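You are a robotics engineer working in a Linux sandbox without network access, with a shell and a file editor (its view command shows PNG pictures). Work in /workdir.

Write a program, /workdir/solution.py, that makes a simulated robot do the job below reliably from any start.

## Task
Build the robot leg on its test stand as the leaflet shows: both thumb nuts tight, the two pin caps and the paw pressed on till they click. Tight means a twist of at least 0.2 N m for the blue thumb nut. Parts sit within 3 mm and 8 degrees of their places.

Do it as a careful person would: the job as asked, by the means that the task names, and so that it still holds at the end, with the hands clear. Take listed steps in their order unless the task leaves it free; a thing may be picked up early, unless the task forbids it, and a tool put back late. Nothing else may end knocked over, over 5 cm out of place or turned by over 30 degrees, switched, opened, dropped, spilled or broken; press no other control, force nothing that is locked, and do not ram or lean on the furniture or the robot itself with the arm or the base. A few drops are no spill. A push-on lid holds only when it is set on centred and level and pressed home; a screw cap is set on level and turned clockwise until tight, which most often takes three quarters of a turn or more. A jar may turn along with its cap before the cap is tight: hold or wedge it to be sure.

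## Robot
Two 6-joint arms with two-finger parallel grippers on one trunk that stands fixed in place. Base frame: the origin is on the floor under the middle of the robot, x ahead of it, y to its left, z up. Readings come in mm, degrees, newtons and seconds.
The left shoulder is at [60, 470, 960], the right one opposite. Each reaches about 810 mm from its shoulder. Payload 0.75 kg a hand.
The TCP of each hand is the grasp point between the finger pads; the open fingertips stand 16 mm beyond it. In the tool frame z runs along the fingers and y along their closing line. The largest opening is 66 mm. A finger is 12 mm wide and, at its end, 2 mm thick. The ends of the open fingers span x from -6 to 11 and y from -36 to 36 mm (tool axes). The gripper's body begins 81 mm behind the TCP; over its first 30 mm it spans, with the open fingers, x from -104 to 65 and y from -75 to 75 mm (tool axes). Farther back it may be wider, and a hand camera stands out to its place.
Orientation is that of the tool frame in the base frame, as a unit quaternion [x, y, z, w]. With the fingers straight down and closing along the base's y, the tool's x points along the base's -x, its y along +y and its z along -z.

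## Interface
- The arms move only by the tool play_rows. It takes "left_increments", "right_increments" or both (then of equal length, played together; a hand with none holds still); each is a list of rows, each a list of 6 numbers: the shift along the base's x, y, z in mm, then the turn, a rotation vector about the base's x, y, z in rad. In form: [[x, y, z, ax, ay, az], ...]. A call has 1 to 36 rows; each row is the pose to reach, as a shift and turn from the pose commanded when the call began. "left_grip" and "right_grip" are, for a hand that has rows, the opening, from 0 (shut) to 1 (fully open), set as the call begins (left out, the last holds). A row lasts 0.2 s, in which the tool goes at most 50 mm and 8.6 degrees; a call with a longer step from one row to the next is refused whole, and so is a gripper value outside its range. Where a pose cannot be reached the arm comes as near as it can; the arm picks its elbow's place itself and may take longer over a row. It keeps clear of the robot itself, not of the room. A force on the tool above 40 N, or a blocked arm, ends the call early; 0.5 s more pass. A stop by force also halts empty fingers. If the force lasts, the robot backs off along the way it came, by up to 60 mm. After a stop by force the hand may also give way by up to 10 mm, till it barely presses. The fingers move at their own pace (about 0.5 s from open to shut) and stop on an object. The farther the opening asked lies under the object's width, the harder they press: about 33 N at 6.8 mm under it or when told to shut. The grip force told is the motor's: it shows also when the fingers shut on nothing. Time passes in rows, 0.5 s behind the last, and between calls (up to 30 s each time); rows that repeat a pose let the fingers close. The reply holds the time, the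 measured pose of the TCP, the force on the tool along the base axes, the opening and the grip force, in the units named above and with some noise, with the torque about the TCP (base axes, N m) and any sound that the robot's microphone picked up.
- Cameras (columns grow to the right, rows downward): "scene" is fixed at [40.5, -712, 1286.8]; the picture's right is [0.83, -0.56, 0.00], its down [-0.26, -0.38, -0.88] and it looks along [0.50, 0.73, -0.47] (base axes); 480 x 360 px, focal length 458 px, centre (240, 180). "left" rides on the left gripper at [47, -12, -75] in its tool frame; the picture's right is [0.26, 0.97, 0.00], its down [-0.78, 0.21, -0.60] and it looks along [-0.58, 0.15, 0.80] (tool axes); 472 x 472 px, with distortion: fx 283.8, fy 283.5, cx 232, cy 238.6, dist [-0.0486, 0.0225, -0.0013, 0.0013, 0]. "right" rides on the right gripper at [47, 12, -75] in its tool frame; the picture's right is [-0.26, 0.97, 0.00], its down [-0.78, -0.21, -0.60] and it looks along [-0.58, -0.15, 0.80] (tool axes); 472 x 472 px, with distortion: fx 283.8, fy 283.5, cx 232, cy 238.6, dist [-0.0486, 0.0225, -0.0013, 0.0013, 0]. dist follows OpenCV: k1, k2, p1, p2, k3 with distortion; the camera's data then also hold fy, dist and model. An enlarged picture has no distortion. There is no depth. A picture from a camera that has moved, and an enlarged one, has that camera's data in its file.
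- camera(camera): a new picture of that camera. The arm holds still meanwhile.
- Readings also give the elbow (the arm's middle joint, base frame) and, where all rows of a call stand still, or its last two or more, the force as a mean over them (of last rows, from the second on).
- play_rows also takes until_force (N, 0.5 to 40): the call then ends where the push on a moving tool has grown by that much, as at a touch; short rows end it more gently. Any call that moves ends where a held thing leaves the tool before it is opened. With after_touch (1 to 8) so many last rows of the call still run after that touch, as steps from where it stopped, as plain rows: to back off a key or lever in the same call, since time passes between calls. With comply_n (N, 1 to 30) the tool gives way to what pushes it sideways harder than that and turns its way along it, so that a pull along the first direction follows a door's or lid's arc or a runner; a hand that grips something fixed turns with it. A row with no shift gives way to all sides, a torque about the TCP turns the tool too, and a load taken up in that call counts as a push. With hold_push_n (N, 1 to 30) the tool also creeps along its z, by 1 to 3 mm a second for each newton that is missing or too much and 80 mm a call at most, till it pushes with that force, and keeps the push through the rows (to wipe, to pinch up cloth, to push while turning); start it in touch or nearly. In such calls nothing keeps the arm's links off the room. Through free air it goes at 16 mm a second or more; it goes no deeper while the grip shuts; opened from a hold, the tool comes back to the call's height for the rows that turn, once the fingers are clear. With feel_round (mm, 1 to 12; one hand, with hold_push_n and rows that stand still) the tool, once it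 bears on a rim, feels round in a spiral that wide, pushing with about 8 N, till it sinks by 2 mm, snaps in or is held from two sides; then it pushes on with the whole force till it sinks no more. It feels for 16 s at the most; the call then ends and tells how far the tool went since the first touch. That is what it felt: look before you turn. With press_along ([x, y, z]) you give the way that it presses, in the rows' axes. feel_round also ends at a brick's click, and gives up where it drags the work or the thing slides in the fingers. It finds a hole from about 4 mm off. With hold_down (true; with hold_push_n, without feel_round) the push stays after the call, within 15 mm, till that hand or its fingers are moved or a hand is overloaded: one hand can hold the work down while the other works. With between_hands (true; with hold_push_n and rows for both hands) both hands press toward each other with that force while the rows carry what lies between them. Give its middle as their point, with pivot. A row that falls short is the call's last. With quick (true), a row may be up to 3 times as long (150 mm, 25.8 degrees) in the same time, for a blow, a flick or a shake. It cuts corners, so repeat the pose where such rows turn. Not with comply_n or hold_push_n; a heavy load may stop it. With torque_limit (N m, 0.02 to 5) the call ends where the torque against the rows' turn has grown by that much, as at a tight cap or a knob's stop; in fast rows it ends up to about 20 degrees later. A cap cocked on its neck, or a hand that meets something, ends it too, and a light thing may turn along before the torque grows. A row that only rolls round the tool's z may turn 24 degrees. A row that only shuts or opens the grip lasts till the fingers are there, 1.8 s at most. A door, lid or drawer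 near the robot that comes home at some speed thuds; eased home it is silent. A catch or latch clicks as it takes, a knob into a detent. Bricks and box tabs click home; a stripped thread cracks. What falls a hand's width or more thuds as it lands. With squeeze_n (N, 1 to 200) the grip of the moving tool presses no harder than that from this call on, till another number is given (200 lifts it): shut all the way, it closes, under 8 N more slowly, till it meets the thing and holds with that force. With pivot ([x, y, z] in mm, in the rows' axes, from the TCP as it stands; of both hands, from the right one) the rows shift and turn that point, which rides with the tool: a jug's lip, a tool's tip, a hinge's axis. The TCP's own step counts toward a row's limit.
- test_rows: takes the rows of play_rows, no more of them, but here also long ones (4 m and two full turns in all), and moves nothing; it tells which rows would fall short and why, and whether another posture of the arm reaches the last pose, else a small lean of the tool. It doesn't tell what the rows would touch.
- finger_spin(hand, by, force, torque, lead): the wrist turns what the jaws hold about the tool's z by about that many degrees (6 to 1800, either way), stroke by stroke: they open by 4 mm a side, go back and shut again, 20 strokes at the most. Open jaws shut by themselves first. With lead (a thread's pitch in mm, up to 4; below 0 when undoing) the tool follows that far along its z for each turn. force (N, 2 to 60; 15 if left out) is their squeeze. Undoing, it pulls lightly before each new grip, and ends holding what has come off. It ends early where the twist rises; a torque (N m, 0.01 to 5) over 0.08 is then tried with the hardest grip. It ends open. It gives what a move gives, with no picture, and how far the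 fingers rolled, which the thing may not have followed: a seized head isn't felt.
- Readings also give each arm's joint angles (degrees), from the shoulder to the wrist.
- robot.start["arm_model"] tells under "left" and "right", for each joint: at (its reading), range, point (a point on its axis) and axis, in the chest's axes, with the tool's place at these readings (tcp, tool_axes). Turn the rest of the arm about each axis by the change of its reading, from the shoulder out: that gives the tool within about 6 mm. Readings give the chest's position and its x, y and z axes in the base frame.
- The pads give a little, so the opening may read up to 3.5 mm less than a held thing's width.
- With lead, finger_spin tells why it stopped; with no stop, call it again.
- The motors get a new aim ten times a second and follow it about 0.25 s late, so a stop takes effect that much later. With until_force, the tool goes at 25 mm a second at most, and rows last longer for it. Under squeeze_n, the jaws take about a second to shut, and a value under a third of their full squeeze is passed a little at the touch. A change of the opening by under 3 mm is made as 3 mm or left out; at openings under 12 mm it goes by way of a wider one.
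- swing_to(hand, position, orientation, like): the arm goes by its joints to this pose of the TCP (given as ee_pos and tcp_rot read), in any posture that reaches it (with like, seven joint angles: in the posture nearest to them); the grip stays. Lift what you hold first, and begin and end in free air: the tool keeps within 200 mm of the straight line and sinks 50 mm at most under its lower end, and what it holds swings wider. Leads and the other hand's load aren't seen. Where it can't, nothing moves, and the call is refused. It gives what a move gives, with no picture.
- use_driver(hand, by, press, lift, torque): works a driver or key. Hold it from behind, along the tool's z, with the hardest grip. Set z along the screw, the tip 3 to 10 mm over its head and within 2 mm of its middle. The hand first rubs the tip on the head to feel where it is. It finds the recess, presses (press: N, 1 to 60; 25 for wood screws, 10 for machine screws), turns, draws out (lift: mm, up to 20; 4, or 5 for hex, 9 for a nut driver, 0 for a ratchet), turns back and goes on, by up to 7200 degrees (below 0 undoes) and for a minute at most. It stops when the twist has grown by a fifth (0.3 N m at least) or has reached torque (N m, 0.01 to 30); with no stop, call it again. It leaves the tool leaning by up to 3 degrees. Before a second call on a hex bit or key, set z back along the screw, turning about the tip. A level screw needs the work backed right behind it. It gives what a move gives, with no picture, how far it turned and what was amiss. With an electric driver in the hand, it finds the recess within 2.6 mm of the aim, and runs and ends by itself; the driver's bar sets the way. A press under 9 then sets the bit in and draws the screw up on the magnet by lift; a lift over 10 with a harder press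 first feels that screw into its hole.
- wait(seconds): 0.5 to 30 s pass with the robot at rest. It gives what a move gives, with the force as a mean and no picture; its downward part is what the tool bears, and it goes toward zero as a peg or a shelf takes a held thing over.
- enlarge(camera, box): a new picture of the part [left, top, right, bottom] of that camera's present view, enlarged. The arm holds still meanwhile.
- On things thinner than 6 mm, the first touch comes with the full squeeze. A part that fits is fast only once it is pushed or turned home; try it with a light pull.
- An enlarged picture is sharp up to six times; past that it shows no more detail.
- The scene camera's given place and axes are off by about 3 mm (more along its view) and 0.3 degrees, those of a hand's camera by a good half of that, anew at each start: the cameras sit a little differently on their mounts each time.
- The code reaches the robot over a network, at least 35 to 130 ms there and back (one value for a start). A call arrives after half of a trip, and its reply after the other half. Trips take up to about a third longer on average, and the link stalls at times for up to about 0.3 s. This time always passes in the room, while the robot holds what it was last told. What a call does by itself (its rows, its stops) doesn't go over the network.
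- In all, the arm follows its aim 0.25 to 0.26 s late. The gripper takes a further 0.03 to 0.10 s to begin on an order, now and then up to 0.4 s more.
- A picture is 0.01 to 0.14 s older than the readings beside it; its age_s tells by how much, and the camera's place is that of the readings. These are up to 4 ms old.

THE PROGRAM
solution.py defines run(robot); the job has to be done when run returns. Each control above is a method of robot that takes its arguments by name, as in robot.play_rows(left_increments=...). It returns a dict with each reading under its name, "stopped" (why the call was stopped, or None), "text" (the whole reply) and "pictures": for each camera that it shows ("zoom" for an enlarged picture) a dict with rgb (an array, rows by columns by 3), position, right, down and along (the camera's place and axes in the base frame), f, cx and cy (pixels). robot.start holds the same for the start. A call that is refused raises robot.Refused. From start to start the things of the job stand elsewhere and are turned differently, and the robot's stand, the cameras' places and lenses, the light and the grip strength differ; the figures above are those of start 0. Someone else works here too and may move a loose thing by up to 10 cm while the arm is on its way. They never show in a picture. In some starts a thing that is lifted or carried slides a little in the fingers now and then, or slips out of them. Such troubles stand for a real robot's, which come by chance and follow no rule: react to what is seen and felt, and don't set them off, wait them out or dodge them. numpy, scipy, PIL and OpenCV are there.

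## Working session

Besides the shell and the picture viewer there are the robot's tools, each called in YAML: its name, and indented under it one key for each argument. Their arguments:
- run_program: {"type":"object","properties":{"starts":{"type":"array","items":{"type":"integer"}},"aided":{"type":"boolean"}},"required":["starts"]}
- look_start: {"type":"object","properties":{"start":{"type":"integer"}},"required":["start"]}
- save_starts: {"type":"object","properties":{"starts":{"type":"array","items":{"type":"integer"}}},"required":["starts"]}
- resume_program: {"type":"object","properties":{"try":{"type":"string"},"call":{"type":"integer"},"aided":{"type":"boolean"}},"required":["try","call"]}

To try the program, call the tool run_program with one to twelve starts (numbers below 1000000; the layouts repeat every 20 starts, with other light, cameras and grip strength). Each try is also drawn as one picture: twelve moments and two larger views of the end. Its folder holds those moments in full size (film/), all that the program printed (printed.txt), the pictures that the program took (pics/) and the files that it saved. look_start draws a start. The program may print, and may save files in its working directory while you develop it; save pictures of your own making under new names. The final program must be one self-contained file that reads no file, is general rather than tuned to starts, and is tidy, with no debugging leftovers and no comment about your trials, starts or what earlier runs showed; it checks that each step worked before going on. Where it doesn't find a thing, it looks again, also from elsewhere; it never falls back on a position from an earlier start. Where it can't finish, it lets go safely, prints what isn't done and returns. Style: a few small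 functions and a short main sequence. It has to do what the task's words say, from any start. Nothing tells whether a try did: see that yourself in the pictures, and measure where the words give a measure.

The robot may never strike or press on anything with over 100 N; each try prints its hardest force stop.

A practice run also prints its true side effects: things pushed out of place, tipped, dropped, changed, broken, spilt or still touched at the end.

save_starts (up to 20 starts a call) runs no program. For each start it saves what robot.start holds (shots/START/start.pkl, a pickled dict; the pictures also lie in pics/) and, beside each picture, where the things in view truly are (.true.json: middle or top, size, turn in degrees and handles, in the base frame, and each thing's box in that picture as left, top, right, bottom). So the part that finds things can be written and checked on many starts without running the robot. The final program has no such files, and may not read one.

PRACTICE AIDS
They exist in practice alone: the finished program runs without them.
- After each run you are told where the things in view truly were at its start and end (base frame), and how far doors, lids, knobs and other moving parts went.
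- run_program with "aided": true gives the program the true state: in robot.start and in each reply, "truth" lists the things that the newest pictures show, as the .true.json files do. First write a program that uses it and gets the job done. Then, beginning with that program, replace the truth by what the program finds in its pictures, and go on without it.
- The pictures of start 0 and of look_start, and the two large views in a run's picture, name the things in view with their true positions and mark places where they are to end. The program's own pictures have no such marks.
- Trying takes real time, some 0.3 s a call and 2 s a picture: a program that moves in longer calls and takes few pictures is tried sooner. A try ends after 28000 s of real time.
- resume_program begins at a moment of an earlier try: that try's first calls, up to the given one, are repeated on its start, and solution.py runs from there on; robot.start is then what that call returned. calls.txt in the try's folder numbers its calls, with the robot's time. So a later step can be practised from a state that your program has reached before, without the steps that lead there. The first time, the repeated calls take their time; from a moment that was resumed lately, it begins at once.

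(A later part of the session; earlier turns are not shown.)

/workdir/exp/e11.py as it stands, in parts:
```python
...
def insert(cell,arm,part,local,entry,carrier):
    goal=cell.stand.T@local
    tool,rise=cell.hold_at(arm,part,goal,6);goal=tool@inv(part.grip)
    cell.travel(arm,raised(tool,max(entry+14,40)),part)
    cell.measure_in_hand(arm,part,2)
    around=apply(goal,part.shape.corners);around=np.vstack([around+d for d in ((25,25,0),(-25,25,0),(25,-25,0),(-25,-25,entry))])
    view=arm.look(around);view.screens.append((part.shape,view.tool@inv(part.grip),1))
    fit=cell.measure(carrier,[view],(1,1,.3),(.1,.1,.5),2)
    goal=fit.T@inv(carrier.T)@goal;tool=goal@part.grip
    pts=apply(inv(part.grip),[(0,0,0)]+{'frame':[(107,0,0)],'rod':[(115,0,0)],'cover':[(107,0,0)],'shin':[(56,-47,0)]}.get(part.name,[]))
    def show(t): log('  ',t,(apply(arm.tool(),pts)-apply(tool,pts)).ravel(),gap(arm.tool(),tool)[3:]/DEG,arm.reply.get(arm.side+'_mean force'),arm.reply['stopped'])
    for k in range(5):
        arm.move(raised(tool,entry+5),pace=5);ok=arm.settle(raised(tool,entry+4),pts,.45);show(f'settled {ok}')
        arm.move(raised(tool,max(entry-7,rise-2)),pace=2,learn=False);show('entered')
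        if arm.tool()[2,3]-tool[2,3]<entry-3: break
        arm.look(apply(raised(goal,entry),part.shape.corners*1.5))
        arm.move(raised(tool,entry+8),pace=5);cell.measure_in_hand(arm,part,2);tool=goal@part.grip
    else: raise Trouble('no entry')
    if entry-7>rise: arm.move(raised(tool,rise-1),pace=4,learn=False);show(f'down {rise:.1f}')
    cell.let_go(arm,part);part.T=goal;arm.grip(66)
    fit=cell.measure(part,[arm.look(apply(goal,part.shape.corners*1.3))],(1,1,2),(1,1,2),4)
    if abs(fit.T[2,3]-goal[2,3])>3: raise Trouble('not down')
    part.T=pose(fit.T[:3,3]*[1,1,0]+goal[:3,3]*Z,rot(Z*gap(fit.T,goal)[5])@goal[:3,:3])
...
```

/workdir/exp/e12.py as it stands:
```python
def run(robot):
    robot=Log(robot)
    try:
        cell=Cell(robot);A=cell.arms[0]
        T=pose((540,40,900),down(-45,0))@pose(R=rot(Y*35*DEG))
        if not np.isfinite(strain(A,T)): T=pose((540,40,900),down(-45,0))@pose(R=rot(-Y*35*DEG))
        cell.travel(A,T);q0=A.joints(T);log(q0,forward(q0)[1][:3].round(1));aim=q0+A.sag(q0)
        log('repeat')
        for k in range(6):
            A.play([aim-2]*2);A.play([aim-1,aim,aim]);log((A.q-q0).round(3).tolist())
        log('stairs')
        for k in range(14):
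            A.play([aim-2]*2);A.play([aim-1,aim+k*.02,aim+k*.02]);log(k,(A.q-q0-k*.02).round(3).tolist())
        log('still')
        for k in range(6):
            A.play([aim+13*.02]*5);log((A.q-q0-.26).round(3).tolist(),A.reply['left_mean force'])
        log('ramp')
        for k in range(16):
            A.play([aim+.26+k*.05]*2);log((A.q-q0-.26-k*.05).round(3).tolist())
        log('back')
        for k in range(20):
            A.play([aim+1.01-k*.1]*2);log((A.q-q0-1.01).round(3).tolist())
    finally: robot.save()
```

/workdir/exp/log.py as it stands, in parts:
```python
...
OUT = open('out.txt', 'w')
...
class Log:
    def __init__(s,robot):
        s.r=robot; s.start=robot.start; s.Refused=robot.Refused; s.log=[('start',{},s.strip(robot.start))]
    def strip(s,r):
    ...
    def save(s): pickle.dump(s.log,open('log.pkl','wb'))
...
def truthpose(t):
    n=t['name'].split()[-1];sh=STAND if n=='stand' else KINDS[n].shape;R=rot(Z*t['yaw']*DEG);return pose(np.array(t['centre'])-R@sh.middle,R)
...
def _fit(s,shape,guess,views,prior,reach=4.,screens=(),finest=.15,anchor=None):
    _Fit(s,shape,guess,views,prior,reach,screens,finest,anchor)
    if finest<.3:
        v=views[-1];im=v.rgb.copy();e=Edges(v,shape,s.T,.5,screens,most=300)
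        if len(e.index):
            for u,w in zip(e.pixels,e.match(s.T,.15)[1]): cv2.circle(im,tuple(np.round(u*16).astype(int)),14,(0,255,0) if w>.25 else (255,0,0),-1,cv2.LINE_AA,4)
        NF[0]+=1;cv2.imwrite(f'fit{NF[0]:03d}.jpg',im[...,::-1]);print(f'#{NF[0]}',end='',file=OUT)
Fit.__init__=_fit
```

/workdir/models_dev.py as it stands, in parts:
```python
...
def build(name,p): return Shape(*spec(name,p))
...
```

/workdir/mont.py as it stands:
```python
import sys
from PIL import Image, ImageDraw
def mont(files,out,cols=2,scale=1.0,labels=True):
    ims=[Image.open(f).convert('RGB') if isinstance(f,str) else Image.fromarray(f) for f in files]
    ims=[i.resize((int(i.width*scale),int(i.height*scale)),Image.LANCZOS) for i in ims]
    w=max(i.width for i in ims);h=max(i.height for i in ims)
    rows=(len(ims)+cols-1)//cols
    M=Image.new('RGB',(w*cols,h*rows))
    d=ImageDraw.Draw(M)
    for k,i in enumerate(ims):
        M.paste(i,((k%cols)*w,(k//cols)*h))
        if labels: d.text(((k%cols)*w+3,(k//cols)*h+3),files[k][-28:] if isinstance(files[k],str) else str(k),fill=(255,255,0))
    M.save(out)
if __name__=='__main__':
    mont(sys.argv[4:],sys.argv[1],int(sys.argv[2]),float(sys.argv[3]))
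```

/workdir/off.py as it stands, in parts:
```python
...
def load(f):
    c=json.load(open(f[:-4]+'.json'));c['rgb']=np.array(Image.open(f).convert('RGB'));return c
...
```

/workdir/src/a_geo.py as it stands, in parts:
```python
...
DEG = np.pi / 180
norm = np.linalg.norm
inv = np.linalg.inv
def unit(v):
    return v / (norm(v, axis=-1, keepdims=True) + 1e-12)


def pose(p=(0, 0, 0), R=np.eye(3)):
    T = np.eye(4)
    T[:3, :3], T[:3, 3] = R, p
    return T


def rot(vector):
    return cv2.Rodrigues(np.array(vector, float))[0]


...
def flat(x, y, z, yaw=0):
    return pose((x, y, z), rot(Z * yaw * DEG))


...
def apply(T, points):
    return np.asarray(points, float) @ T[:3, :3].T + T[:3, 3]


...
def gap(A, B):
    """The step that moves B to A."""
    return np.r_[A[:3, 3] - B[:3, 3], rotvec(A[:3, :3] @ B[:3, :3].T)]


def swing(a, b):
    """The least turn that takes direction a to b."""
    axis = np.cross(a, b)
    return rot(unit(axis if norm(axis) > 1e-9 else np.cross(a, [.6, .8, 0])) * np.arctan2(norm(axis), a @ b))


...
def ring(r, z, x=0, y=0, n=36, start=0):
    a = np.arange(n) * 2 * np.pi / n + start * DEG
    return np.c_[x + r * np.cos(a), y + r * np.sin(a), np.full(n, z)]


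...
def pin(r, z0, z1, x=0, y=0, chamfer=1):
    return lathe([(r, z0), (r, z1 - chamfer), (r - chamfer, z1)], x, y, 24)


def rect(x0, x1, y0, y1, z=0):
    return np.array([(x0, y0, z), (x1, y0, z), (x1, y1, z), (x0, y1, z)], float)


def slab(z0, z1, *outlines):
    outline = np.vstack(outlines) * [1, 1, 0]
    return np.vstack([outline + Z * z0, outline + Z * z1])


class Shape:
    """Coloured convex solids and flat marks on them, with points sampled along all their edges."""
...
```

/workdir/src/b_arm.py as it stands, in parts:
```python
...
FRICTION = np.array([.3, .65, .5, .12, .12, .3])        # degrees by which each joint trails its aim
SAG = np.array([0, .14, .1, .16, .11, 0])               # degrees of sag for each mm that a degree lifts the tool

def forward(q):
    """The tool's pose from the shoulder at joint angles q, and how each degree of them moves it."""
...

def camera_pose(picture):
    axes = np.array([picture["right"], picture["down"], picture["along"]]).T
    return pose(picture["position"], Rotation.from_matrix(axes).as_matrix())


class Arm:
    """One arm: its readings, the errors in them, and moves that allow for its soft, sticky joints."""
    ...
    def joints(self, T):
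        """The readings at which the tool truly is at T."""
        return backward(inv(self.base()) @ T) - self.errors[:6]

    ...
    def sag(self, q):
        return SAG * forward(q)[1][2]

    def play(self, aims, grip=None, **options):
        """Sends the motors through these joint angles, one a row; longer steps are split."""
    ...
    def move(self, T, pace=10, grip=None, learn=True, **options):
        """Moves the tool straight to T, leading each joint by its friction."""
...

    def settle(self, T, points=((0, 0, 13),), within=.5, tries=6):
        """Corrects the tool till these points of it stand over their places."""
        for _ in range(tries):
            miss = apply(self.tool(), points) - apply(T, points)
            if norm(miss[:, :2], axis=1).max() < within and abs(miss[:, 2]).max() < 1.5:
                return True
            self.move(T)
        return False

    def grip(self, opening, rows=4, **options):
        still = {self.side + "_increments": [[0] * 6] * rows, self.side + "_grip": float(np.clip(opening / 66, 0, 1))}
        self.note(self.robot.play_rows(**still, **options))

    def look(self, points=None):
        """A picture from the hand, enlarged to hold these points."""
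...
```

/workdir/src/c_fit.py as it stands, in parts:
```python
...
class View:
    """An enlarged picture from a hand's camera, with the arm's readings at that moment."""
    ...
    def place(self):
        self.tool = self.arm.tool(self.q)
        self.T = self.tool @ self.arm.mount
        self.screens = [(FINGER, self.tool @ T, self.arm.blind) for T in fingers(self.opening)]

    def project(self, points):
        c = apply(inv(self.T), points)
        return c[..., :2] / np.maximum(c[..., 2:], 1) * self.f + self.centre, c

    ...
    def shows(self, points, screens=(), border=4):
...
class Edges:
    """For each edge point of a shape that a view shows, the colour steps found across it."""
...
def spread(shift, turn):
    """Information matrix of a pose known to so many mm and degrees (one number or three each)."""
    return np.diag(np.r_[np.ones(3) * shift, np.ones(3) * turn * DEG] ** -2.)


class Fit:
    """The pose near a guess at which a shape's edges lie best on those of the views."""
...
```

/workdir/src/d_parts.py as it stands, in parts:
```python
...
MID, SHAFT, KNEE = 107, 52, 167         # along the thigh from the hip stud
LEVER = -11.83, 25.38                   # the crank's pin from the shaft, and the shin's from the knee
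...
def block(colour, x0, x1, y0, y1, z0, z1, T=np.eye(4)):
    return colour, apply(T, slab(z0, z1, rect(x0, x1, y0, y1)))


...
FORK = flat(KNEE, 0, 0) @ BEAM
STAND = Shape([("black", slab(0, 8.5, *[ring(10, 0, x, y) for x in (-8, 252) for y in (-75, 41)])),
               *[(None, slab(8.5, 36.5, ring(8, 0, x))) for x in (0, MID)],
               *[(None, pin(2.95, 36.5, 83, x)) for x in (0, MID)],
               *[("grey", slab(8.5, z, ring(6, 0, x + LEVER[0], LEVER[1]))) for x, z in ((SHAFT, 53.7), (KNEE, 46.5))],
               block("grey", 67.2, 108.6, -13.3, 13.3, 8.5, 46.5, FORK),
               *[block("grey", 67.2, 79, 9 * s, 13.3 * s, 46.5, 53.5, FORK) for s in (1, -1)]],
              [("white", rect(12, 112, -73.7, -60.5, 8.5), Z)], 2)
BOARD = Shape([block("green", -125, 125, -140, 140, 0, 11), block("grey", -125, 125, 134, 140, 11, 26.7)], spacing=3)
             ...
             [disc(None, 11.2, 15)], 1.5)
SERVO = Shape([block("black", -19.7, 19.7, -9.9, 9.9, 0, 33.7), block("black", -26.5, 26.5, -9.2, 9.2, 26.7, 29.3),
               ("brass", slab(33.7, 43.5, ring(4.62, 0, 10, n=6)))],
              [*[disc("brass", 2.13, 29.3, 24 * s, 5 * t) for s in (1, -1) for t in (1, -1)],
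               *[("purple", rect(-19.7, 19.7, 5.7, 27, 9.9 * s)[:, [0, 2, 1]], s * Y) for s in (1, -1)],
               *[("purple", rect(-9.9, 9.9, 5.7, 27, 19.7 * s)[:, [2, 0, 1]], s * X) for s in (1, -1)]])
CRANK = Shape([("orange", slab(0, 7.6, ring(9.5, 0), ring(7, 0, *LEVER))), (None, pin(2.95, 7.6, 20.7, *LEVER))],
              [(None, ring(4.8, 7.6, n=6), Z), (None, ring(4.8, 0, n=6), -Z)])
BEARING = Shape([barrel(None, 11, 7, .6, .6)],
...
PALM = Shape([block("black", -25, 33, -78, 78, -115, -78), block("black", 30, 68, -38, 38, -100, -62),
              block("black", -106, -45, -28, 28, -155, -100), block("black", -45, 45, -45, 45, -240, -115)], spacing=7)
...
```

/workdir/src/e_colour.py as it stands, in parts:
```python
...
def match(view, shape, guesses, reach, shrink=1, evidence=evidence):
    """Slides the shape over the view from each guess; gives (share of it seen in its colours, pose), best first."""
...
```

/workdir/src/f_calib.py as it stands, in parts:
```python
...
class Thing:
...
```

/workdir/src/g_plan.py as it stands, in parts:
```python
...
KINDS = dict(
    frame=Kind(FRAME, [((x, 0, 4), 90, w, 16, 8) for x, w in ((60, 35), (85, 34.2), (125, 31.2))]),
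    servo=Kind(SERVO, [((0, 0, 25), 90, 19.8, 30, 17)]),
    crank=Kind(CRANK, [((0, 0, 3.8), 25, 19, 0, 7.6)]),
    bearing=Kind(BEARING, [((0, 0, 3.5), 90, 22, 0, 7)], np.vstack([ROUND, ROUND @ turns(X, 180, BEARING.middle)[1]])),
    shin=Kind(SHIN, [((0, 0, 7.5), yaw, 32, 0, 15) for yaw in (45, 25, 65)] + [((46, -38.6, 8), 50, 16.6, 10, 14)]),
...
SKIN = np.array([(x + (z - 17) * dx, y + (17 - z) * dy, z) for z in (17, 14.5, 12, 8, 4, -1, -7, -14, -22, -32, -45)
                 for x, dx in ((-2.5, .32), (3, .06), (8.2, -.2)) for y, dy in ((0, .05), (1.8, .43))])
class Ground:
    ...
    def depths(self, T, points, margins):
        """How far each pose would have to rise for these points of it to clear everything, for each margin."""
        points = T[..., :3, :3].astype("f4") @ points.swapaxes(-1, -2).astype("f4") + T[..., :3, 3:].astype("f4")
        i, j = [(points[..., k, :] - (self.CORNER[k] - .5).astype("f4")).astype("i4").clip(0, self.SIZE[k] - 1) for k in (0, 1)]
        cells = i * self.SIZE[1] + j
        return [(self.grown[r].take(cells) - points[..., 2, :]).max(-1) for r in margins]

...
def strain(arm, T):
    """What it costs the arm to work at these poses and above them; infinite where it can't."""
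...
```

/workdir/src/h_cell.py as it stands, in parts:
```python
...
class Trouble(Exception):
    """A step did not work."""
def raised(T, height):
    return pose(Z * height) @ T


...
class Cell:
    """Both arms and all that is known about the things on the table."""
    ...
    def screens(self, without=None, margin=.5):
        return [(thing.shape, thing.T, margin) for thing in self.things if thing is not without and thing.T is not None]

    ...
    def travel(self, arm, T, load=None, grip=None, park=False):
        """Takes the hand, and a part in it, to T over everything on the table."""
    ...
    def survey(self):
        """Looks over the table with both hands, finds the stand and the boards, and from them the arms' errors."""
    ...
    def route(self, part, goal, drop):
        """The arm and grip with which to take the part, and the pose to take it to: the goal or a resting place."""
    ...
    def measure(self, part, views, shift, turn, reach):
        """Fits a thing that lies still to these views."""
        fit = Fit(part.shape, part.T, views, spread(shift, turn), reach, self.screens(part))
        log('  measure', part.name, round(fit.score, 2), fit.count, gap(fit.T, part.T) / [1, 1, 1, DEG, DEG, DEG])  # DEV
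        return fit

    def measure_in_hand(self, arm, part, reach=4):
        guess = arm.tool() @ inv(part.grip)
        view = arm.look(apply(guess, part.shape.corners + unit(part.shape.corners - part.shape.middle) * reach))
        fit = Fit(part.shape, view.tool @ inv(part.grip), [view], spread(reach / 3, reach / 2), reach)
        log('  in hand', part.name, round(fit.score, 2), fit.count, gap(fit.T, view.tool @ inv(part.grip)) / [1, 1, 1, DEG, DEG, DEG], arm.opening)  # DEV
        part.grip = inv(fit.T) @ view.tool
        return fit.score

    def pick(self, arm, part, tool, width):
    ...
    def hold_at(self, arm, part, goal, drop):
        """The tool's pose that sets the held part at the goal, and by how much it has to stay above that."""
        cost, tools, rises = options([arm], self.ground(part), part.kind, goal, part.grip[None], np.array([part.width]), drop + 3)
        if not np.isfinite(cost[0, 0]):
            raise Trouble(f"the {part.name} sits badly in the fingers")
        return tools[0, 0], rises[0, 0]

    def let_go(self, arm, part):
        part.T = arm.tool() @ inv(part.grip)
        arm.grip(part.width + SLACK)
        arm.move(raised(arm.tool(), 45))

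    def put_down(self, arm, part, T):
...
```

```bash
cd /workdir && cat runs/015_start21/out.txt | tr -d '[],' | awk '{printf "%s | ", $0; if (NR%2==0) print ""}'
```

```text
-41.18  41.04  65.12  -3.49  38.95   5.85   7.5  -0.8  -3.2   1.4  -2.3  -0.  |    8.4   0.7   2.8   1.7   1.8   0.  | 
  -0.  -11.2  -7.   -0.1  -2.   -0.  | repeat | 
-0.261 -0.788 -0.91 0.341 0.243 -0.685 | -0.371 -0.716 -0.853 0.169 0.197 -0.583 | 
-0.21 -1.03 -0.147 -0.01 -0.273 -0.185 | -0.175 -1.066 -0.417 0.118 -0.359 -0.561 | 
-0.01 -1.237 -0.108 -0.114 -0.333 0.12 | 0.024 -0.996 -0.458 0.129 -0.312 -0.101 | 
stairs | 0 -0.068 -0.574 -0.852 0.229 -0.395 -0.627 | 
1 -0.099 -0.921 -0.112 -0.073 -0.844 0.066 | 2 -0.341 -0.797 -0.753 0.324 -0.113 -0.653 | 
3 -0.178 -0.834 -0.65 0.097 -0.262 -0.32 | 4 -0.275 -0.599 -0.952 0.012 -0.173 -0.542 | 
5 -0.297 -0.88 -0.417 0.088 -0.436 -0.493 | 6 -0.23 -0.835 -0.621 0.314 -0.439 -0.793 | 
7 -0.363 -0.778 -0.571 0.456 -0.546 -0.792 | 8 -0.331 -1.078 -0.28 0.564 -0.305 -0.73 | 
9 -0.24 -0.916 -0.348 -0.12 -0.446 -0.249 | 10 -0.169 -0.806 -0.48 0.049 0.082 -0.238 | 
11 -0.377 -0.764 -0.68 0.284 0.185 -0.756 | 12 -0.239 -0.809 -0.386 0.241 -0.204 -0.431 | 
13 -0.424 -0.697 -0.738 0.298 -0.392 -0.502 | still | 
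-0.439 -0.675 -0.736 0.425 -0.28 -0.593 0.8 -1.11 2.03 | -0.415 -0.605 -0.82 0.378 -0.13 -0.592 0.66 -0.99 1.67 | 
-0.42 -0.642 -0.613 0.373 -0.299 -0.587 0.23 -0.6 1.62 | -0.47 -0.641 -0.548 0.631 -0.352 -0.894 0.08 -0.56 1.55 | 
-0.432 -0.607 -0.571 0.543 -0.257 -0.808 -0.3 -0.37 1.37 | -0.424 -0.597 -0.51 0.532 -0.327 -0.79 -0.39 -0.25 1.44 | 
ramp | -0.417 -0.549 -0.499 0.522 -0.386 -0.775 | 
-0.435 -0.585 -0.546 0.342 -0.42 -0.496 | -0.46 -0.598 -0.69 0.305 0.102 -0.323 | 
-0.376 -0.664 -0.374 0.062 -0.186 -0.115 | -0.341 -0.692 -0.385 -0.069 -0.293 -0.031 | 
-0.379 -0.778 -0.244 0.426 -0.085 -0.369 | -0.413 -0.812 -0.285 0.311 -0.056 -0.368 | 
-0.42 -0.885 -0.208 0.314 -0.328 -0.509 | -0.405 -0.814 -0.189 0.373 0.116 -0.391 | 
-0.292 -0.807 -0.37 0.091 0.266 -0.04 | -0.299 -0.821 -0.438 -0.137 0.035 0.106 | 
-0.247 -0.884 -0.306 -0.239 -0.284 0.198 | -0.318 -0.702 -0.407 0.235 0.086 -0.275 | 
-0.379 -0.774 -0.353 0.284 -0.166 -0.497 | -0.347 -0.825 -0.08 0.099 -0.429 -0.379 | 
-0.406 -0.817 -0.102 0.192 0.128 -0.249 | back | 
-0.391 -0.815 -0.107 0.18 0.131 -0.226 | -0.388 -0.8 -0.119 0.647 -0.034 -0.6 | 
-0.383 -0.803 -0.117 -0.134 -0.203 -0.249 | -0.355 -0.814 -0.064 -0.065 -0.756 -0.422 | 
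-0.315 -0.796 -0.138 -0.169 -0.85 -0.43 | -0.348 -0.825 -0.07 0.0 -0.724 -0.611 | 
-0.464 -0.842 -0.069 0.296 -0.952 -1.117 | -0.606 -0.762 -0.218 0.186 -0.982 -1.415 | 
-0.634 -0.855 -0.154 -0.172 -0.912 -1.236 | -0.586 -0.844 -0.223 -0.664 -0.963 -1.009 | 
-0.602 -0.892 -0.283 -0.878 -1.128 -0.898 | -0.869 -0.836 -0.505 -0.574 -1.335 -1.138 | 
-0.899 -0.855 -0.929 -0.872 -1.126 -1.23 | -1.184 -0.935 -0.811 -0.477 -1.659 -1.952 | 
-1.201 -0.904 -1.021 -1.222 -1.402 -1.544 | -1.262 -0.921 -1.282 -1.043 -1.249 -1.832 | 
-1.279 -0.941 -1.387 -1.409 -1.735 -1.8 | -1.39 -1.0 -1.331 -1.381 -1.754 -1.769 | 
-1.653 -1.186 -1.502 -1.036 -1.91 -2.302 | -1.88 -1.296 -1.612 -0.862 -1.857 -2.75 | 
```

```bash
cd /workdir
cat > bun.py <<'E'
from off import *
def bundle(build,p0,groups,sig=None,reach=.8,iters=4,quiet=False):
    """groups: [pose, prior, views, screens]; refines params and poses"""
    names=list(p0);p=np.array([p0[k] for k in names],float);n=len(p);s0=np.array([(sig or {}).get(k,1.) for k in names])
    anchors=[g[0].copy() for g in groups]
    for it in range(iters):
        sh=build(**dict(zip(names,p)));dV=[(build(**dict(zip(names,p+1e-3*e))).vertices-sh.vertices)/1e-3 for e in np.eye(n)];dV=np.stack(dV,-1)
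        H=np.diag(s0**-2.);b=H@(np.array([p0[k] for k in names])-p);sc=[]
        for g,an in zip(groups,anchors):
            fit=Fit(sh,g[0],g[2],g[1],reach*2,g[3],anchor=an);g[0]=T=fit.T;sc.append(fit.score)
            if fit.score<.3: continue
            A=np.zeros((6+n,6+n));A[:6,:6]=g[1];c=np.r_[g[1]@gap(an,T),np.zeros(n)]
            for v in g[2]:
                e=Edges(v,sh,T,reach,g[3]);tol=reach*.3
                if not len(e.index): continue
                m,w,S=e.match(T,tol);d=dV[sh.ends[e.index,0]]*(1-sh.share[e.index])[...,None]+dV[sh.ends[e.index,1]]*sh.share[e.index][...,None]
                Jm=np.c_[S,np.einsum('ij,ijk->ik',S[:,:3]@T[:3,:3],d)];w=w/np.maximum(tol,1.5/e.scale)**2/2;A+=Jm.T*w@Jm;c+=Jm.T*w@m
            K=A[6:,:6]@inv(A[:6,:6]);H+=A[6:,6:]-K@A[:6,6:];b+=c[6:]-K@c[:6]
        p=p+np.linalg.solve(H,b)*1.3
    sd=np.sqrt(np.diag(inv(H)));print(len(groups),'score',np.mean(sc).round(2),' '.join(f'{k}={v:.2f}({s:.2f})' for k,v,s in zip(names,p,sd)))
    return dict(zip(names,p))
E
python - <<'E'
s=open('/workdir/exp/log.py').read()
s=s.replace("print(f'#{NF[0]}',end='',file=OUT)","print(f'#{NF[0]}',end='',file=OUT)\n        if KEEP: pickle.dump(([k for k,x in globals().items() if x is shape][0],s.T,[{**{k:getattr(v,k) for k in('T','f','centre','size','q','opening','tool')},'jpg':cv2.imencode('.png',v.rgb)[1],'side':v.arm.side,'green':v.arm.green,'screens':[([k for k,x in globals().items() if x is a][0],b,c) for a,b,c in [*v.screens,*screens]]} for v in views]),open(f'fit{NF[0]:03d}.pkl','wb'))")
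s=s.replace("NF=[0]","NF=[0];KEEP=True")
open('/workdir/exp/log.py','w').write(s)
s=open('/workdir/src/d_parts.py').read()
s=s.replace("slab(0, 8.5, *[","slab(0, 10, *[").replace("slab(8.5, 36.5,","slab(10, 38,").replace("pin(2.95, 36.5, 83, x)","pin(2.95, 38, 84, x)").replace("slab(8.5, z,","slab(10, z,").replace("((SHAFT, 53.7), (KNEE, 46.5))","((SHAFT, 55), (KNEE, 48))")
s=s.replace("13.3, 8.5, 46.5, FORK","13.3, 10, 48, FORK").replace("46.5, 53.5, FORK","48, 55, FORK").replace("-60.5, 8.5)","-60.5, 10)")
s=s.replace("9.9, 0, 33.7)","9.9, 0, 34)").replace("26.7, 29.3)","27, 29.6)").replace("slab(33.7, 43.5,","slab(34, 44,").replace("2.13, 29.3,","2.13, 29.6,")
s=s.replace("slab(0, 7.6, ring(9.5","slab(0, 8, ring(9.5").replace("pin(2.95, 7.6, 20.7","pin(2.95, 8, 21").replace("ring(4.8, 7.6, n=6)","ring(4.8, 8, n=6)")
open('/workdir/src/d_parts.py','w').write(s)
s=open('/workdir/src/g_plan.py').read()
s=s.replace("((0, 0, 3.8), 25, 19, 0, 7.6)","((0, 0, 4), 25, 19, 0, 8)")
open('/workdir/src/g_plan.py','w').write(s)
E
cat > an.py <<'E'
from bun import *
def stand(zp,x0,x1,y0,y1,zc,rc,zs,rs,z1,z2,f0,f1,fw,zf,p1,pw,zq,lx0,lx1,ly0,ly1,mid):
    return Shape([("black", slab(0, zp, *[ring(10, 0, x, y) for x in (x0, x1) for y in (y0, y1)])),
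               *[(None, slab(zp, zc, ring(rc, 0, x))) for x in (0, mid)],
               *[(None, pin(rs, zc, zs, x)) for x in (0, mid)],
               *[("grey", slab(zp, z, ring(6, 0, x + LEVER[0], LEVER[1]))) for x, z in ((SHAFT, z1), (KNEE, z2))],
               block("grey", f0, f1, -fw, fw, zp, zf, FORK),
               *[block("grey", f0, p1, pw * s, fw * s, zf, zq, FORK) for s in (1, -1)]],
              [("white", rect(lx0,lx1,ly0,ly1, zp), Z)], 2)
P=dict(zp=10,x0=-8,x1=252,y0=-75,y1=41,zc=38,rc=8,zs=84,rs=2.95,z1=55,z2=48,f0=67.2,f1=108.6,fw=13.3,zf=48,p1=79,pw=9,zq=55,lx0=12,lx1=112,ly0=-73.7,ly1=-60.5,mid=107)
G=[]
for d in sorted(glob.glob('runs/013*')):
    log,arms,views,L=survey(d)
    for v in views:
        if v.shows(apply(L[0],STAND.probes)).mean()>.6: G.append([L[0].copy(),spread(3,.5),[v],[]])
bundle(stand,P,G,dict(x0=.01,x1=.01,y0=.01,zc=.01),reach=1.5,iters=6)
def board(w,h,z,r0,r1,zr): return Shape([block("green", -w, w, -h, h, 0, z), block("grey", -w, w, r0, r1, z, zr)], spacing=3)
for k in(1,2):
  G=[]
  for d in sorted(glob.glob('runs/013*')):
    log,arms,views,L=survey(d)
    for v in views:
        if v.shows(apply(L[k],BOARD.probes)).mean()>.5: G.append([L[k].copy(),spread(3,.5),[v],[]])
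  bundle(board,dict(w=125,h=140,z=11,r0=134,r1=140,zr=26.7),G,dict(w=.01),reach=1.5,iters=6)
E
python an.py
```

```text
60 score 0.6 zp=9.08(0.15) x0=-8.00(0.01) x1=252.00(0.01) y0=-75.00(0.01) y1=40.84(0.09) zc=38.00(0.01) rc=8.02(0.07) zs=83.21(0.24) rs=2.75(0.06) z1=54.31(0.26) z2=47.29(0.27) f0=67.19(0.13) f1=109.14(0.16) fw=13.40(0.09) zf=46.78(0.26) p1=79.22(0.23) pw=9.06(0.15) zq=55.21(0.30) lx0=11.39(0.26) lx1=112.41(0.23) ly0=-74.22(0.11) ly1=-60.00(0.10) mid=107.05(0.10)
42 score 0.51 w=125.00(0.01) h=140.06(0.33) z=10.28(0.21) r0=134.15(0.34) r1=140.27(0.36) zr=26.01(0.29)
64 score 0.53 w=125.00(0.01) h=140.37(0.24) z=9.54(0.19) r0=134.84(0.24) r1=140.98(0.26) zr=24.32(0.24)
```

```bash
cd /workdir && python - <<'E'
s=open('src/b_arm.py').read()
s=s.replace('''def camera_pose''','''def camera_pose''').replace("SAG = np","WEIGHT = 6.8                                            # newtons that make the arm sag so\nSAG = np")
s=s.replace('''    def settle(''','''    def bear(self, T, push, radius=0., rows=10):
        """Presses down with about so many newtons where the tool stands, near T, and circles with the wrist."""
        q = self.joints(T)
        J = forward(q)[1]
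        lead = np.tanh((q - self.q) * norm(J[:2], axis=0) / .5)
        lead[1] = 1
        self.way = np.sign(lead)
        aim = q + self.sag(q) * (1 - push / WEIGHT) + self.trim + lead * FRICTION
        circle = ring(radius, 0, n=rows, start=radius * 500)[:, :2] @ np.linalg.pinv(J[:2, 3:5], .2).T
        self.play([*aim + np.pad(circle, ((0, 0), (3, 1))), aim, aim])

    def settle(''')
open('src/b_arm.py','w').write(s)
s=open('src/c_fit.py').read()
s=s.replace('''    def project(self''','''    @classmethod
    def foreseen(cls, arm, tool):
        """What the hand's camera would take in with the tool at this pose."""
        view = cls.__new__(cls)
        view.arm, view.q, view.opening = arm, arm.joints(tool), arm.opening
        view.f, view.centre, view.size = 281, np.array([232, 238]), np.array([472, 472])
        view.place()
        return view

    def project(self''',1)
open('src/c_fit.py','w').write(s)
E
cat > src/i_build.py <<'E'


# ---------------------------------------------------------------- putting the parts in their places


class Step:
    """A part's place on the stand, the height over it at which it meets what guides it, and those guides."""

    def __init__(self, name, x, y, z, entry, *guides):
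        self.name, self.place, self.entry = name, flat(x, y, z), entry
        self.guides = [(guide, np.array([*point, z + entry])) for guide, *point in guides]


CRANK_PIN, SHIN_PIN = (SHAFT + LEVER[0], LEVER[1]), (KNEE + LEVER[0], LEVER[1])
FOOT_PIN, PRONGS = apply(FORK, [(100, 0, 0), (73, 0, 0)])[:, :2]
LEAFLET_STEPS = [
    Step("frame", 0, 0, 38, 46, ("stand", 0, 0), ("stand", MID, 0)),
    Step("servo", 42, 0, 19, 27, ("frame", 22, 0), ("frame", 62, 0)),
    Step("crank", SHAFT, 0, 55, 8, ("servo", SHAFT, 0)),
    Step("bearing", KNEE, 0, 46, 25.5, ("frame", KNEE, 0)),
    Step("shin", KNEE, 0, 48, 7, ("bearing", KNEE, 0), ("stand", *PRONGS)),
    Step("bearing", KNEE, 0, 57, 14.5, ("shin", KNEE, 0)),
    Step("rod", *CRANK_PIN, 63, 13, ("crank", *CRANK_PIN), ("shin", *SHIN_PIN)),
    *[Step("cap", *point, 69, 7, ("rod", *point)) for point in (CRANK_PIN, SHIN_PIN)],
    *[Step("spacer", x, 0, 46, 38, ("stand", x, 0)) for x in (0, MID)],
    Step("cover", 0, 0, 66, 18, ("stand", 0, 0), ("stand", MID, 0)),
    *[Step("nut", x, 0, 72, 12, ("cover", x, 0)) for x in (0, MID)],
    Step("paw", *FOOT_PIN, 63, 10, ("shin", *FOOT_PIN))]


def vantage(cell, arm, part, hover, targets):
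    """A pose beside the hover pose from which the camera sees most of the guides, past the held part."""
    def worth(tool):
        if not np.isfinite(strain(arm, raised(tool, -25))) or ground.depths(tool, hand, [6])[0] > -6:
            return 0
        view, seen = View.foreseen(arm, tool), []
        for thing, point in targets:
            points = apply(thing.T, thing.shape.probes)
            points = np.vstack([points[norm(points - point, axis=1) < 30][::2], ring(6, point[2], *point[:2], 12)])
            shown = view.shows(points, [(part.shape, tool @ inv(part.grip), 2)], 30)
            seen.append(shown.mean() + shown[-12:].mean())
        return np.sqrt(seen).mean() - norm(tool[:2, 3] - hover[:2, 3]) / 500

    ground, finger = cell.ground(part), SKIN + Y * arm.opening / 2
    hand = np.vstack([finger, finger * [1, -1, 1], PALM.probes, apply(inv(part.grip), part.shape.probes)])
    shifts = [Z * 0, *ring(20, 0, n=8), *ring(35, 5, n=12), *ring(50, 10, n=12)]
    return max((pose(shift) @ hover for shift in shifts), key=worth)


def aim(cell, arm, part, step, tool):
    """Looks at the guides and the held part, and gives the tool's pose that truly sets the one on the other."""
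    goal = tool @ inv(part.grip)
    targets = [(cell.built[guide], apply(cell.stand.T, point)) for guide, point in step.guides]
    cell.travel(arm, vantage(cell, arm, part, raised(tool, max(step.entry + 20, 42)), targets), part)
    cell.measure_in_hand(arm, part, 3)
    found = []
    for thing, point in targets:
        view = arm.look(ring(45 if thing is cell.stand else 28, point[2] - 12, *point[:2], 8))
        view.screens.append((part.shape, view.tool @ inv(part.grip), 1))
        fit = cell.measure(thing, [view], (.7, .7, .25), (.1, .1, .5), 2.5)
        found.append(apply(fit.T @ inv(thing.place), inv(cell.stand.T)[:3] @ [*point, 1]))
    meant, found = np.array([point for _, point in targets]), np.array(found)
    log('  guides', (found - meant).ravel())  # DEV
    turn = swing(*[unit((points[-1] - points[0]) * [1, 1, 0]) for points in (meant, found)])
    return pose(found.mean(0), turn) @ pose(-meant.mean(0)) @ goal, apply(inv(tool), meant)


def slide_in(arm, tool, entry, points):
    """Lowers the held part onto its guides, rubbing it lightly round on them till it drops in."""
    def show(t): log('  ', t, (apply(arm.tool(), points) - apply(tool, points)).ravel(), gap(arm.tool(), tool)[3:] / DEG, arm.reply.get(arm.side + '_force'), arm.reply['stopped'])  # DEV
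    arm.move(raised(tool, entry + 20), pace=12)
    arm.move(raised(tool, entry + 6), pace=5)
    arm.settle(raised(tool, entry + 4), points, .7, 3)
    show('settled')  # DEV
    arm.move(raised(tool, entry - 4), pace=2, learn=False)
    for radius in .5, 1, 1.4, 1.8, 2.3, 0:
        show(f'r{radius}')  # DEV
        height = (apply(arm.tool(), points) - apply(tool, points))[:, 2].mean()
        if height < entry - 2.5 or not radius:
            return height < entry - 2.5
        arm.bear(raised(tool, height), 1.2, radius)
E
cat >> exp/log.py <<'E'
def dump(cell,robot,k,extra=None):
    st=dict(k=k,call=len(robot.log)-1+getattr(robot,'base',0),extra=extra,arms=[{a:b for a,b in x.__dict__.items() if a!='robot'} for x in cell.arms],parked=[cell.arms.index(a) for a in cell.parked],
      things=[{**{a:b for a,b in t.__dict__.items() if a not in('shape','kind')},'shape':[n for n,x in globals().items() if x is t.shape][0]} for t in cell.things],built={n:cell.things.index(t) for n,t in cell.built.items()})
    pickle.dump(st,open(f'state{k}.pkl','wb'));log('STATE',k,'call',st['call'])
def restore(robot,f):
    st=pickle.load(open(f,'rb'));cell=Cell.__new__(Cell);cell.arms=[];cell.things=[];robot.base=st['call']
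    for d in st['arms']: a=Arm.__new__(Arm);a.__dict__.update(d);a.robot=robot;cell.arms.append(a)
    for d in st['things']:
        t=Thing(d['name'],None);t.__dict__.update(d);t.shape=globals()[d['shape']];t.kind=KINDS.get(t.name);cell.things.append(t)
    cell.stand=cell.things[0];cell.boards=cell.things[1:3];cell.parked={cell.arms[i] for i in st['parked']};cell.built={n:cell.things[i] for n,i in st['built'].items()}
    return cell,st
E
cat > exp/e13.py <<'E'
def heard(arm): return {k:v for k,v in arm.reply.items() if 'sound' in k or 'heard' in k}, ('click' in arm.reply['text'])
def insert(cell,arm,part,step):
    tool,rise=cell.hold_at(arm,part,cell.stand.T@step.place,6)
    goal,pts=aim(cell,arm,part,step,tool)
    for k in range(3):
        tool=goal@part.grip
        if step.name in('cap','paw','nut'):
            ok=slide_in(arm,tool,step.entry,pts) 
            if step.name=='nut': return
            for F in (3,6,10,15,20,25,30):
                arm.bear(raised(tool,arm.tool()[2,3]-tool[2,3]),F,rows=2);log('  press',F,gap(arm.tool(),tool)/[1,1,1,DEG,DEG,DEG],arm.reply[arm.side+'_mean force'],heard(arm),arm.reply['stopped'])
                if heard(arm)[1]: log(arm.reply['text'][-200:]);break
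            arm.bear(arm.tool(),0,rows=2);break
        if slide_in(arm,tool,step.entry,pts): 
            arm.move(raised(tool,rise-1),pace=4,learn=False);log(f'  down {rise:.1f}',gap(arm.tool(),tool)[:3]);break
        arm.move(raised(tool,step.entry+12),pace=5);cell.measure_in_hand(arm,part,4)
    else: raise Trouble('no entry')
    cell.let_go(arm,part);part.T=goal;arm.grip(66)
    fit=cell.measure(part,[arm.look(apply(goal,part.shape.corners*1.3))],(1,1,2),(1,1,2),4)
    if abs(fit.T[2,3]-goal[2,3])>3: raise Trouble('not down')
    part.place=inv(cell.stand.T)@goal
    part.place=step.place@min(part.kind.twins,key=lambda S:norm(step.place@S-part.place))
    part.T=pose(fit.T[:3,3]*[1,1,0]+goal[:3,3]*Z,rot(Z*gap(fit.T,goal)[5])@goal[:3,:3])
def run(robot):
    robot=Log(robot)
    try:
        cell=Cell(robot);cell.survey();tr=robot.start['truth']
        G=cell.stand.T@inv(truthpose([t for t in tr if 'stand' in t['name']][0]));G[2,3]=0
        for t in tr:
            n=t['name'].split()[-1]
            if n in KINDS: p=Thing(n,KINDS[n].shape,G@truthpose(t));p.kind=KINDS[n];cell.things.append(p)
        cell.built={'stand':cell.stand};cell.stand.place=np.eye(4)
        for k,step in enumerate(LEAFLET_STEPS[:13]):
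            dump(cell,robot,k)
            part=[p for p in cell.things if p.name==step.name and not hasattr(p,'place')][0];goal=cell.stand.T@step.place
            for _ in range(3):
                arm,tool,width,T=cell.route(part,goal,6);log(' ',arm.side);cell.pick(arm,part,tool,width)
                if T is goal: break
                cell.put_down(arm,part,T)
            insert(cell,arm,part,step);cell.built[step.name]=part
        dump(cell,robot,99)
    except Trouble as e: print(step.name,e)
    finally: robot.save()
E
./mk e13
```

```text
(no output)
```

run_program:
  starts: [21,27,30]
  aided: true

```text
start 21: the program crashed; ended at 134 s after 55 calls; force stops 0; side effects: none; picture: runs/016_start21/film.png
truly, at the start (base frame, mm): leg test stand middle [477.0, 41.0, 782.0], turned -1.0 degrees; dark thigh frame middle [348.0, 420.0, 776.0], turned -94.0 degrees; purple knee servo middle [385.0, -98.0, 773.0], turned -143.0 degrees; orange crank middle [475.0, -144.0, 761.0], turned -58.0 degrees; small knee bearing middle [491.0, -213.0, 754.0], turned 115.0 degrees; small knee bearing middle [304.0, -62.0, 743.0], turned 165.0 degrees; pale shin middle [537.0, 403.0, 765.0], turned -54.0 degrees; orange link rod middle [406.0, 415.0, 762.0], turned -94.0 degrees; aluminium spacer middle [318.0, -249.0, 761.0], turned -108.0 degrees; aluminium spacer middle [470.0, -96.0, 761.0], turned 89.0 degrees; white thigh cover middle [462.0, 411.0, 762.0], turned -94.0 degrees; white pin cap middle [357.0, -172.0, 756.0], turned 108.0 degrees; white pin cap middle [319.0, -285.0, 756.0], turned -19.0 degrees; blue thumb nut middle [610.0, -64.0, 747.0], turned -162.0 degrees; blue thumb nut middle [562.0, -189.0, 758.0],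 turned -102.0 degrees; black rubber paw middle [495.0, -290.0, 760.0], turned 139.0 degrees
truly, at the end (base frame, mm): leg test stand middle [477.0, 41.0, 782.0], turned -1.0 degrees; dark thigh frame middle [348.0, 420.0, 776.0], turned -94.0 degrees; purple knee servo middle [385.0, -98.0, 773.0], turned -143.0 degrees; orange crank middle [475.0, -144.0, 761.0], turned -58.0 degrees; small knee bearing middle [491.0, -213.0, 754.0], turned 115.0 degrees; small knee bearing middle [304.0, -62.0, 743.0], turned 165.0 degrees; pale shin middle [537.0, 403.0, 765.0], turned -54.0 degrees; orange link rod middle [406.0, 415.0, 762.0], turned -94.0 degrees; aluminium spacer middle [318.0, -249.0, 761.0], turned -108.0 degrees; aluminium spacer middle [470.0, -96.0, 761.0], turned 89.0 degrees; white thigh cover middle [462.0, 411.0, 762.0], turned -94.0 degrees; white pin cap middle [357.0, -172.0, 756.0], turned 108.0 degrees; blue thumb nut middle [610.0, -64.0, 747.0], turned -162.0 degrees; blue thumb nut middle [562.0, -189.0, 758.0], turned -102.0 degrees; black rubber paw middle [495.0, -290.0, 760.0], turned 139.0 degrees; leg fittings board middle [455.0, -195.0, 753.0], turned -90.0 degrees
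Traceback (most recent call last):
  File "solution.py", line 1125, in run
    dump(cell,robot,k)
    ~~~~^^^^^^^^^^^^^^
  File "solution.py", line 1082, in dump
    st=dict(k=k,call=len(robot.log)-1+getattr(robot,'base',0),extra=extra,arms=[{a:b for a,b in x.__dict__.items() if a!='robot'} for x in cell.arms],parked=[cell.arms.index(a) for a in cell.parked],
                     ~~~~~~~~~~~~~~~~^~~~~~~~~~~~~~~~~~~~~~~~
TypeError: unsupported operand type(s) for +: 'int' and 'function'

start 27: the program crashed; ended at 132 s after 55 calls; force stops 0; side effects: none; picture: runs/016_start27/film.png
truly, at the start (base frame, mm): leg test stand middle [391.0, 108.0, 782.0], turned -86.0 degrees; dark thigh frame middle [303.0, 396.0, 776.0], turned -90.0 degrees; purple knee servo middle [384.0, -127.0, 773.0], turned -29.0 degrees; orange crank middle [314.0, -86.0, 761.0], turned 137.0 degrees; small knee bearing middle [268.0, 11.0, 743.0], turned -171.0 degrees; small knee bearing middle [368.0, -196.0, 754.0], turned -126.0 degrees; pale shin middle [493.0, 393.0, 765.0], turned -50.0 degrees; orange link rod middle [361.0, 395.0, 762.0], turned -90.0 degrees; aluminium spacer middle [279.0, -256.0, 761.0], turned -25.0 degrees; aluminium spacer middle [261.0, -25.0, 750.0], turned -109.0 degrees; white thigh cover middle [417.0, 396.0, 762.0], turned -90.0 degrees; white pin cap middle [443.0, -128.0, 756.0], turned 104.0 degrees; white pin cap middle [348.0, -309.0, 756.0], turned -106.0 degrees; blue thumb nut middle [501.0, -107.0, 758.0], turned -102.0 degrees; blue thumb nut middle [477.0, -302.0, 758.0], turned -90.0 degrees; black rubber paw middle [275.0, -301.0, 760.0], turned 73.0 degrees
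truly, at the end (base frame, mm): leg test stand middle [391.0, 108.0, 782.0], turned -86.0 degrees; dark thigh frame middle [303.0, 396.0, 776.0], turned -90.0 degrees; purple knee servo middle [384.0, -127.0, 773.0], turned -29.0 degrees; orange crank middle [314.0, -86.0, 761.0], turned 137.0 degrees; small knee bearing middle [268.0, 11.0, 743.0], turned -171.0 degrees; small knee bearing middle [368.0, -196.0, 754.0], turned -126.0 degrees; pale shin middle [493.0, 393.0, 765.0], turned -50.0 degrees; orange link rod middle [361.0, 395.0, 762.0], turned -90.0 degrees; aluminium spacer middle [279.0, -256.0, 761.0], turned -25.0 degrees; aluminium spacer middle [261.0, -25.0, 750.0], turned -109.0 degrees; white thigh cover middle [417.0, 396.0, 762.0], turned -90.0 degrees; white pin cap middle [443.0, -128.0, 756.0], turned 104.0 degrees; white pin cap middle [348.0, -309.0, 756.0], turned -106.0 degrees; blue thumb nut middle [501.0, -107.0, 758.0], turned -102.0 degrees; blue thumb nut middle [477.0, -302.0, 758.0], turned -90.0 degrees; black rubber paw middle [275.0, -301.0, 760.0], turned 73.0 degrees
Traceback (most recent call last):
  File "solution.py", line 1125, in run
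    dump(cell,robot,k)
    ~~~~^^^^^^^^^^^^^^
  File "solution.py", line 1082, in dump
    st=dict(k=k,call=len(robot.log)-1+getattr(robot,'base',0),extra=extra,arms=[{a:b for a,b in x.__dict__.items() if a!='robot'} for x in cell.arms],parked=[cell.arms.index(a) for a in cell.parked],
                     ~~~~~~~~~~~~~~~~^~~~~~~~~~~~~~~~~~~~~~~~
TypeError: unsupported operand type(s) for +: 'int' and 'function'

start 30: the program crashed; ended at 131 s after 55 calls; force stops 0; side effects: none; picture: runs/016_start30/film.png
truly, at the start (base frame, mm): leg test stand middle [395.0, 67.0, 782.0], turned -19.0 degrees; dark thigh frame middle [349.0, 331.0, 776.0], turned -87.0 degrees; purple knee servo middle [373.0, -251.0, 773.0], turned 39.0 degrees; orange crank middle [428.0, -169.0, 761.0], turned 34.0 degrees; small knee bearing middle [322.0, -89.0, 743.0], turned -21.0 degrees; pale shin middle [538.0, 338.0, 765.0], turned -47.0 degrees; orange link rod middle [407.0, 333.0, 762.0], turned -87.0 degrees; aluminium spacer middle [498.0, -265.0, 761.0], turned 23.0 degrees; aluminium spacer middle [501.0, -223.0, 761.0], turned -90.0 degrees; white thigh cover middle [463.0, 337.0, 762.0], turned -87.0 degrees; white pin cap middle [498.0, -146.0, 756.0], turned 126.0 degrees; white pin cap middle [545.0, -381.0, 745.0], turned 164.0 degrees; blue thumb nut middle [534.0, -102.0, 747.0], turned -51.0 degrees; blue thumb nut middle [639.0, -247.0, 747.0], turned 34.0 degrees; black rubber paw middle [364.0, -328.0, 760.0], turned 121.0 degrees; leg fittings board middle [455.0, -245.0, 753.0], turned -90.0 degrees
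truly, at the end (base frame, mm): leg test stand middle [395.0, 67.0, 782.0], turned -19.0 degrees; dark thigh frame middle [349.0, 331.0, 776.0], turned -87.0 degrees; purple knee servo middle [373.0, -251.0, 773.0], turned 39.0 degrees; orange crank middle [428.0, -169.0, 761.0], turned 34.0 degrees; small knee bearing middle [322.0, -89.0, 743.0], turned -21.0 degrees; pale shin middle [538.0, 338.0, 765.0], turned -47.0 degrees; orange link rod middle [407.0, 333.0, 762.0], turned -87.0 degrees; aluminium spacer middle [498.0, -265.0, 761.0], turned 23.0 degrees; aluminium spacer middle [501.0, -223.0, 761.0], turned -90.0 degrees; white thigh cover middle [463.0, 337.0, 762.0], turned -87.0 degrees; white pin cap middle [498.0, -146.0, 756.0], turned 126.0 degrees; white pin cap middle [545.0, -381.0, 745.0], turned 164.0 degrees; blue thumb nut middle [534.0, -102.0, 747.0], turned -51.0 degrees; blue thumb nut middle [639.0, -247.0, 747.0], turned 34.0 degrees; black rubber paw middle [364.0, -328.0, 760.0], turned 121.0 degrees; leg fittings board middle [455.0, -245.0, 753.0], turned -90.0 degrees
Traceback (most recent call last):
  File "solution.py", line 1125, in run
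    dump(cell,robot,k)
    ~~~~^^^^^^^^^^^^^^
  File "solution.py", line 1082, in dump
    st=dict(k=k,call=len(robot.log)-1+getattr(robot,'base',0),extra=extra,arms=[{a:b for a,b in x.__dict__.items() if a!='robot'} for x in cell.arms],parked=[cell.arms.index(a) for a in cell.parked],
                     ~~~~~~~~~~~~~~~~^~~~~~~~~~~~~~~~~~~~~~~~
TypeError: unsupported operand type(s) for +: 'int' and 'function'
```

```bash
cd /workdir && sed -i "s/+getattr(robot,'base',0)/+robot.base/; s/s.r=robot; s.start/s.base=0; s.r=robot; s.start/" exp/log.py && cat >> exp/log.py <<'E'
def truths(robot):
    out=[]
    for n,k,r in robot.log[::-1]:
        for t in r.get('truth') or []:
            if not any(t['name']==u['name'] and (t['name'].split()[-1] not in('bearing','cap','nut','spacer') or norm(np.subtract(t['centre'],u['centre']))<8) for u in out): out.append(t)
    return out
E
sed -i "s/tr=robot.start\['truth'\]/tr=truths(robot)/" exp/e13.py; ./mk e13
```

```text
(no output)
```

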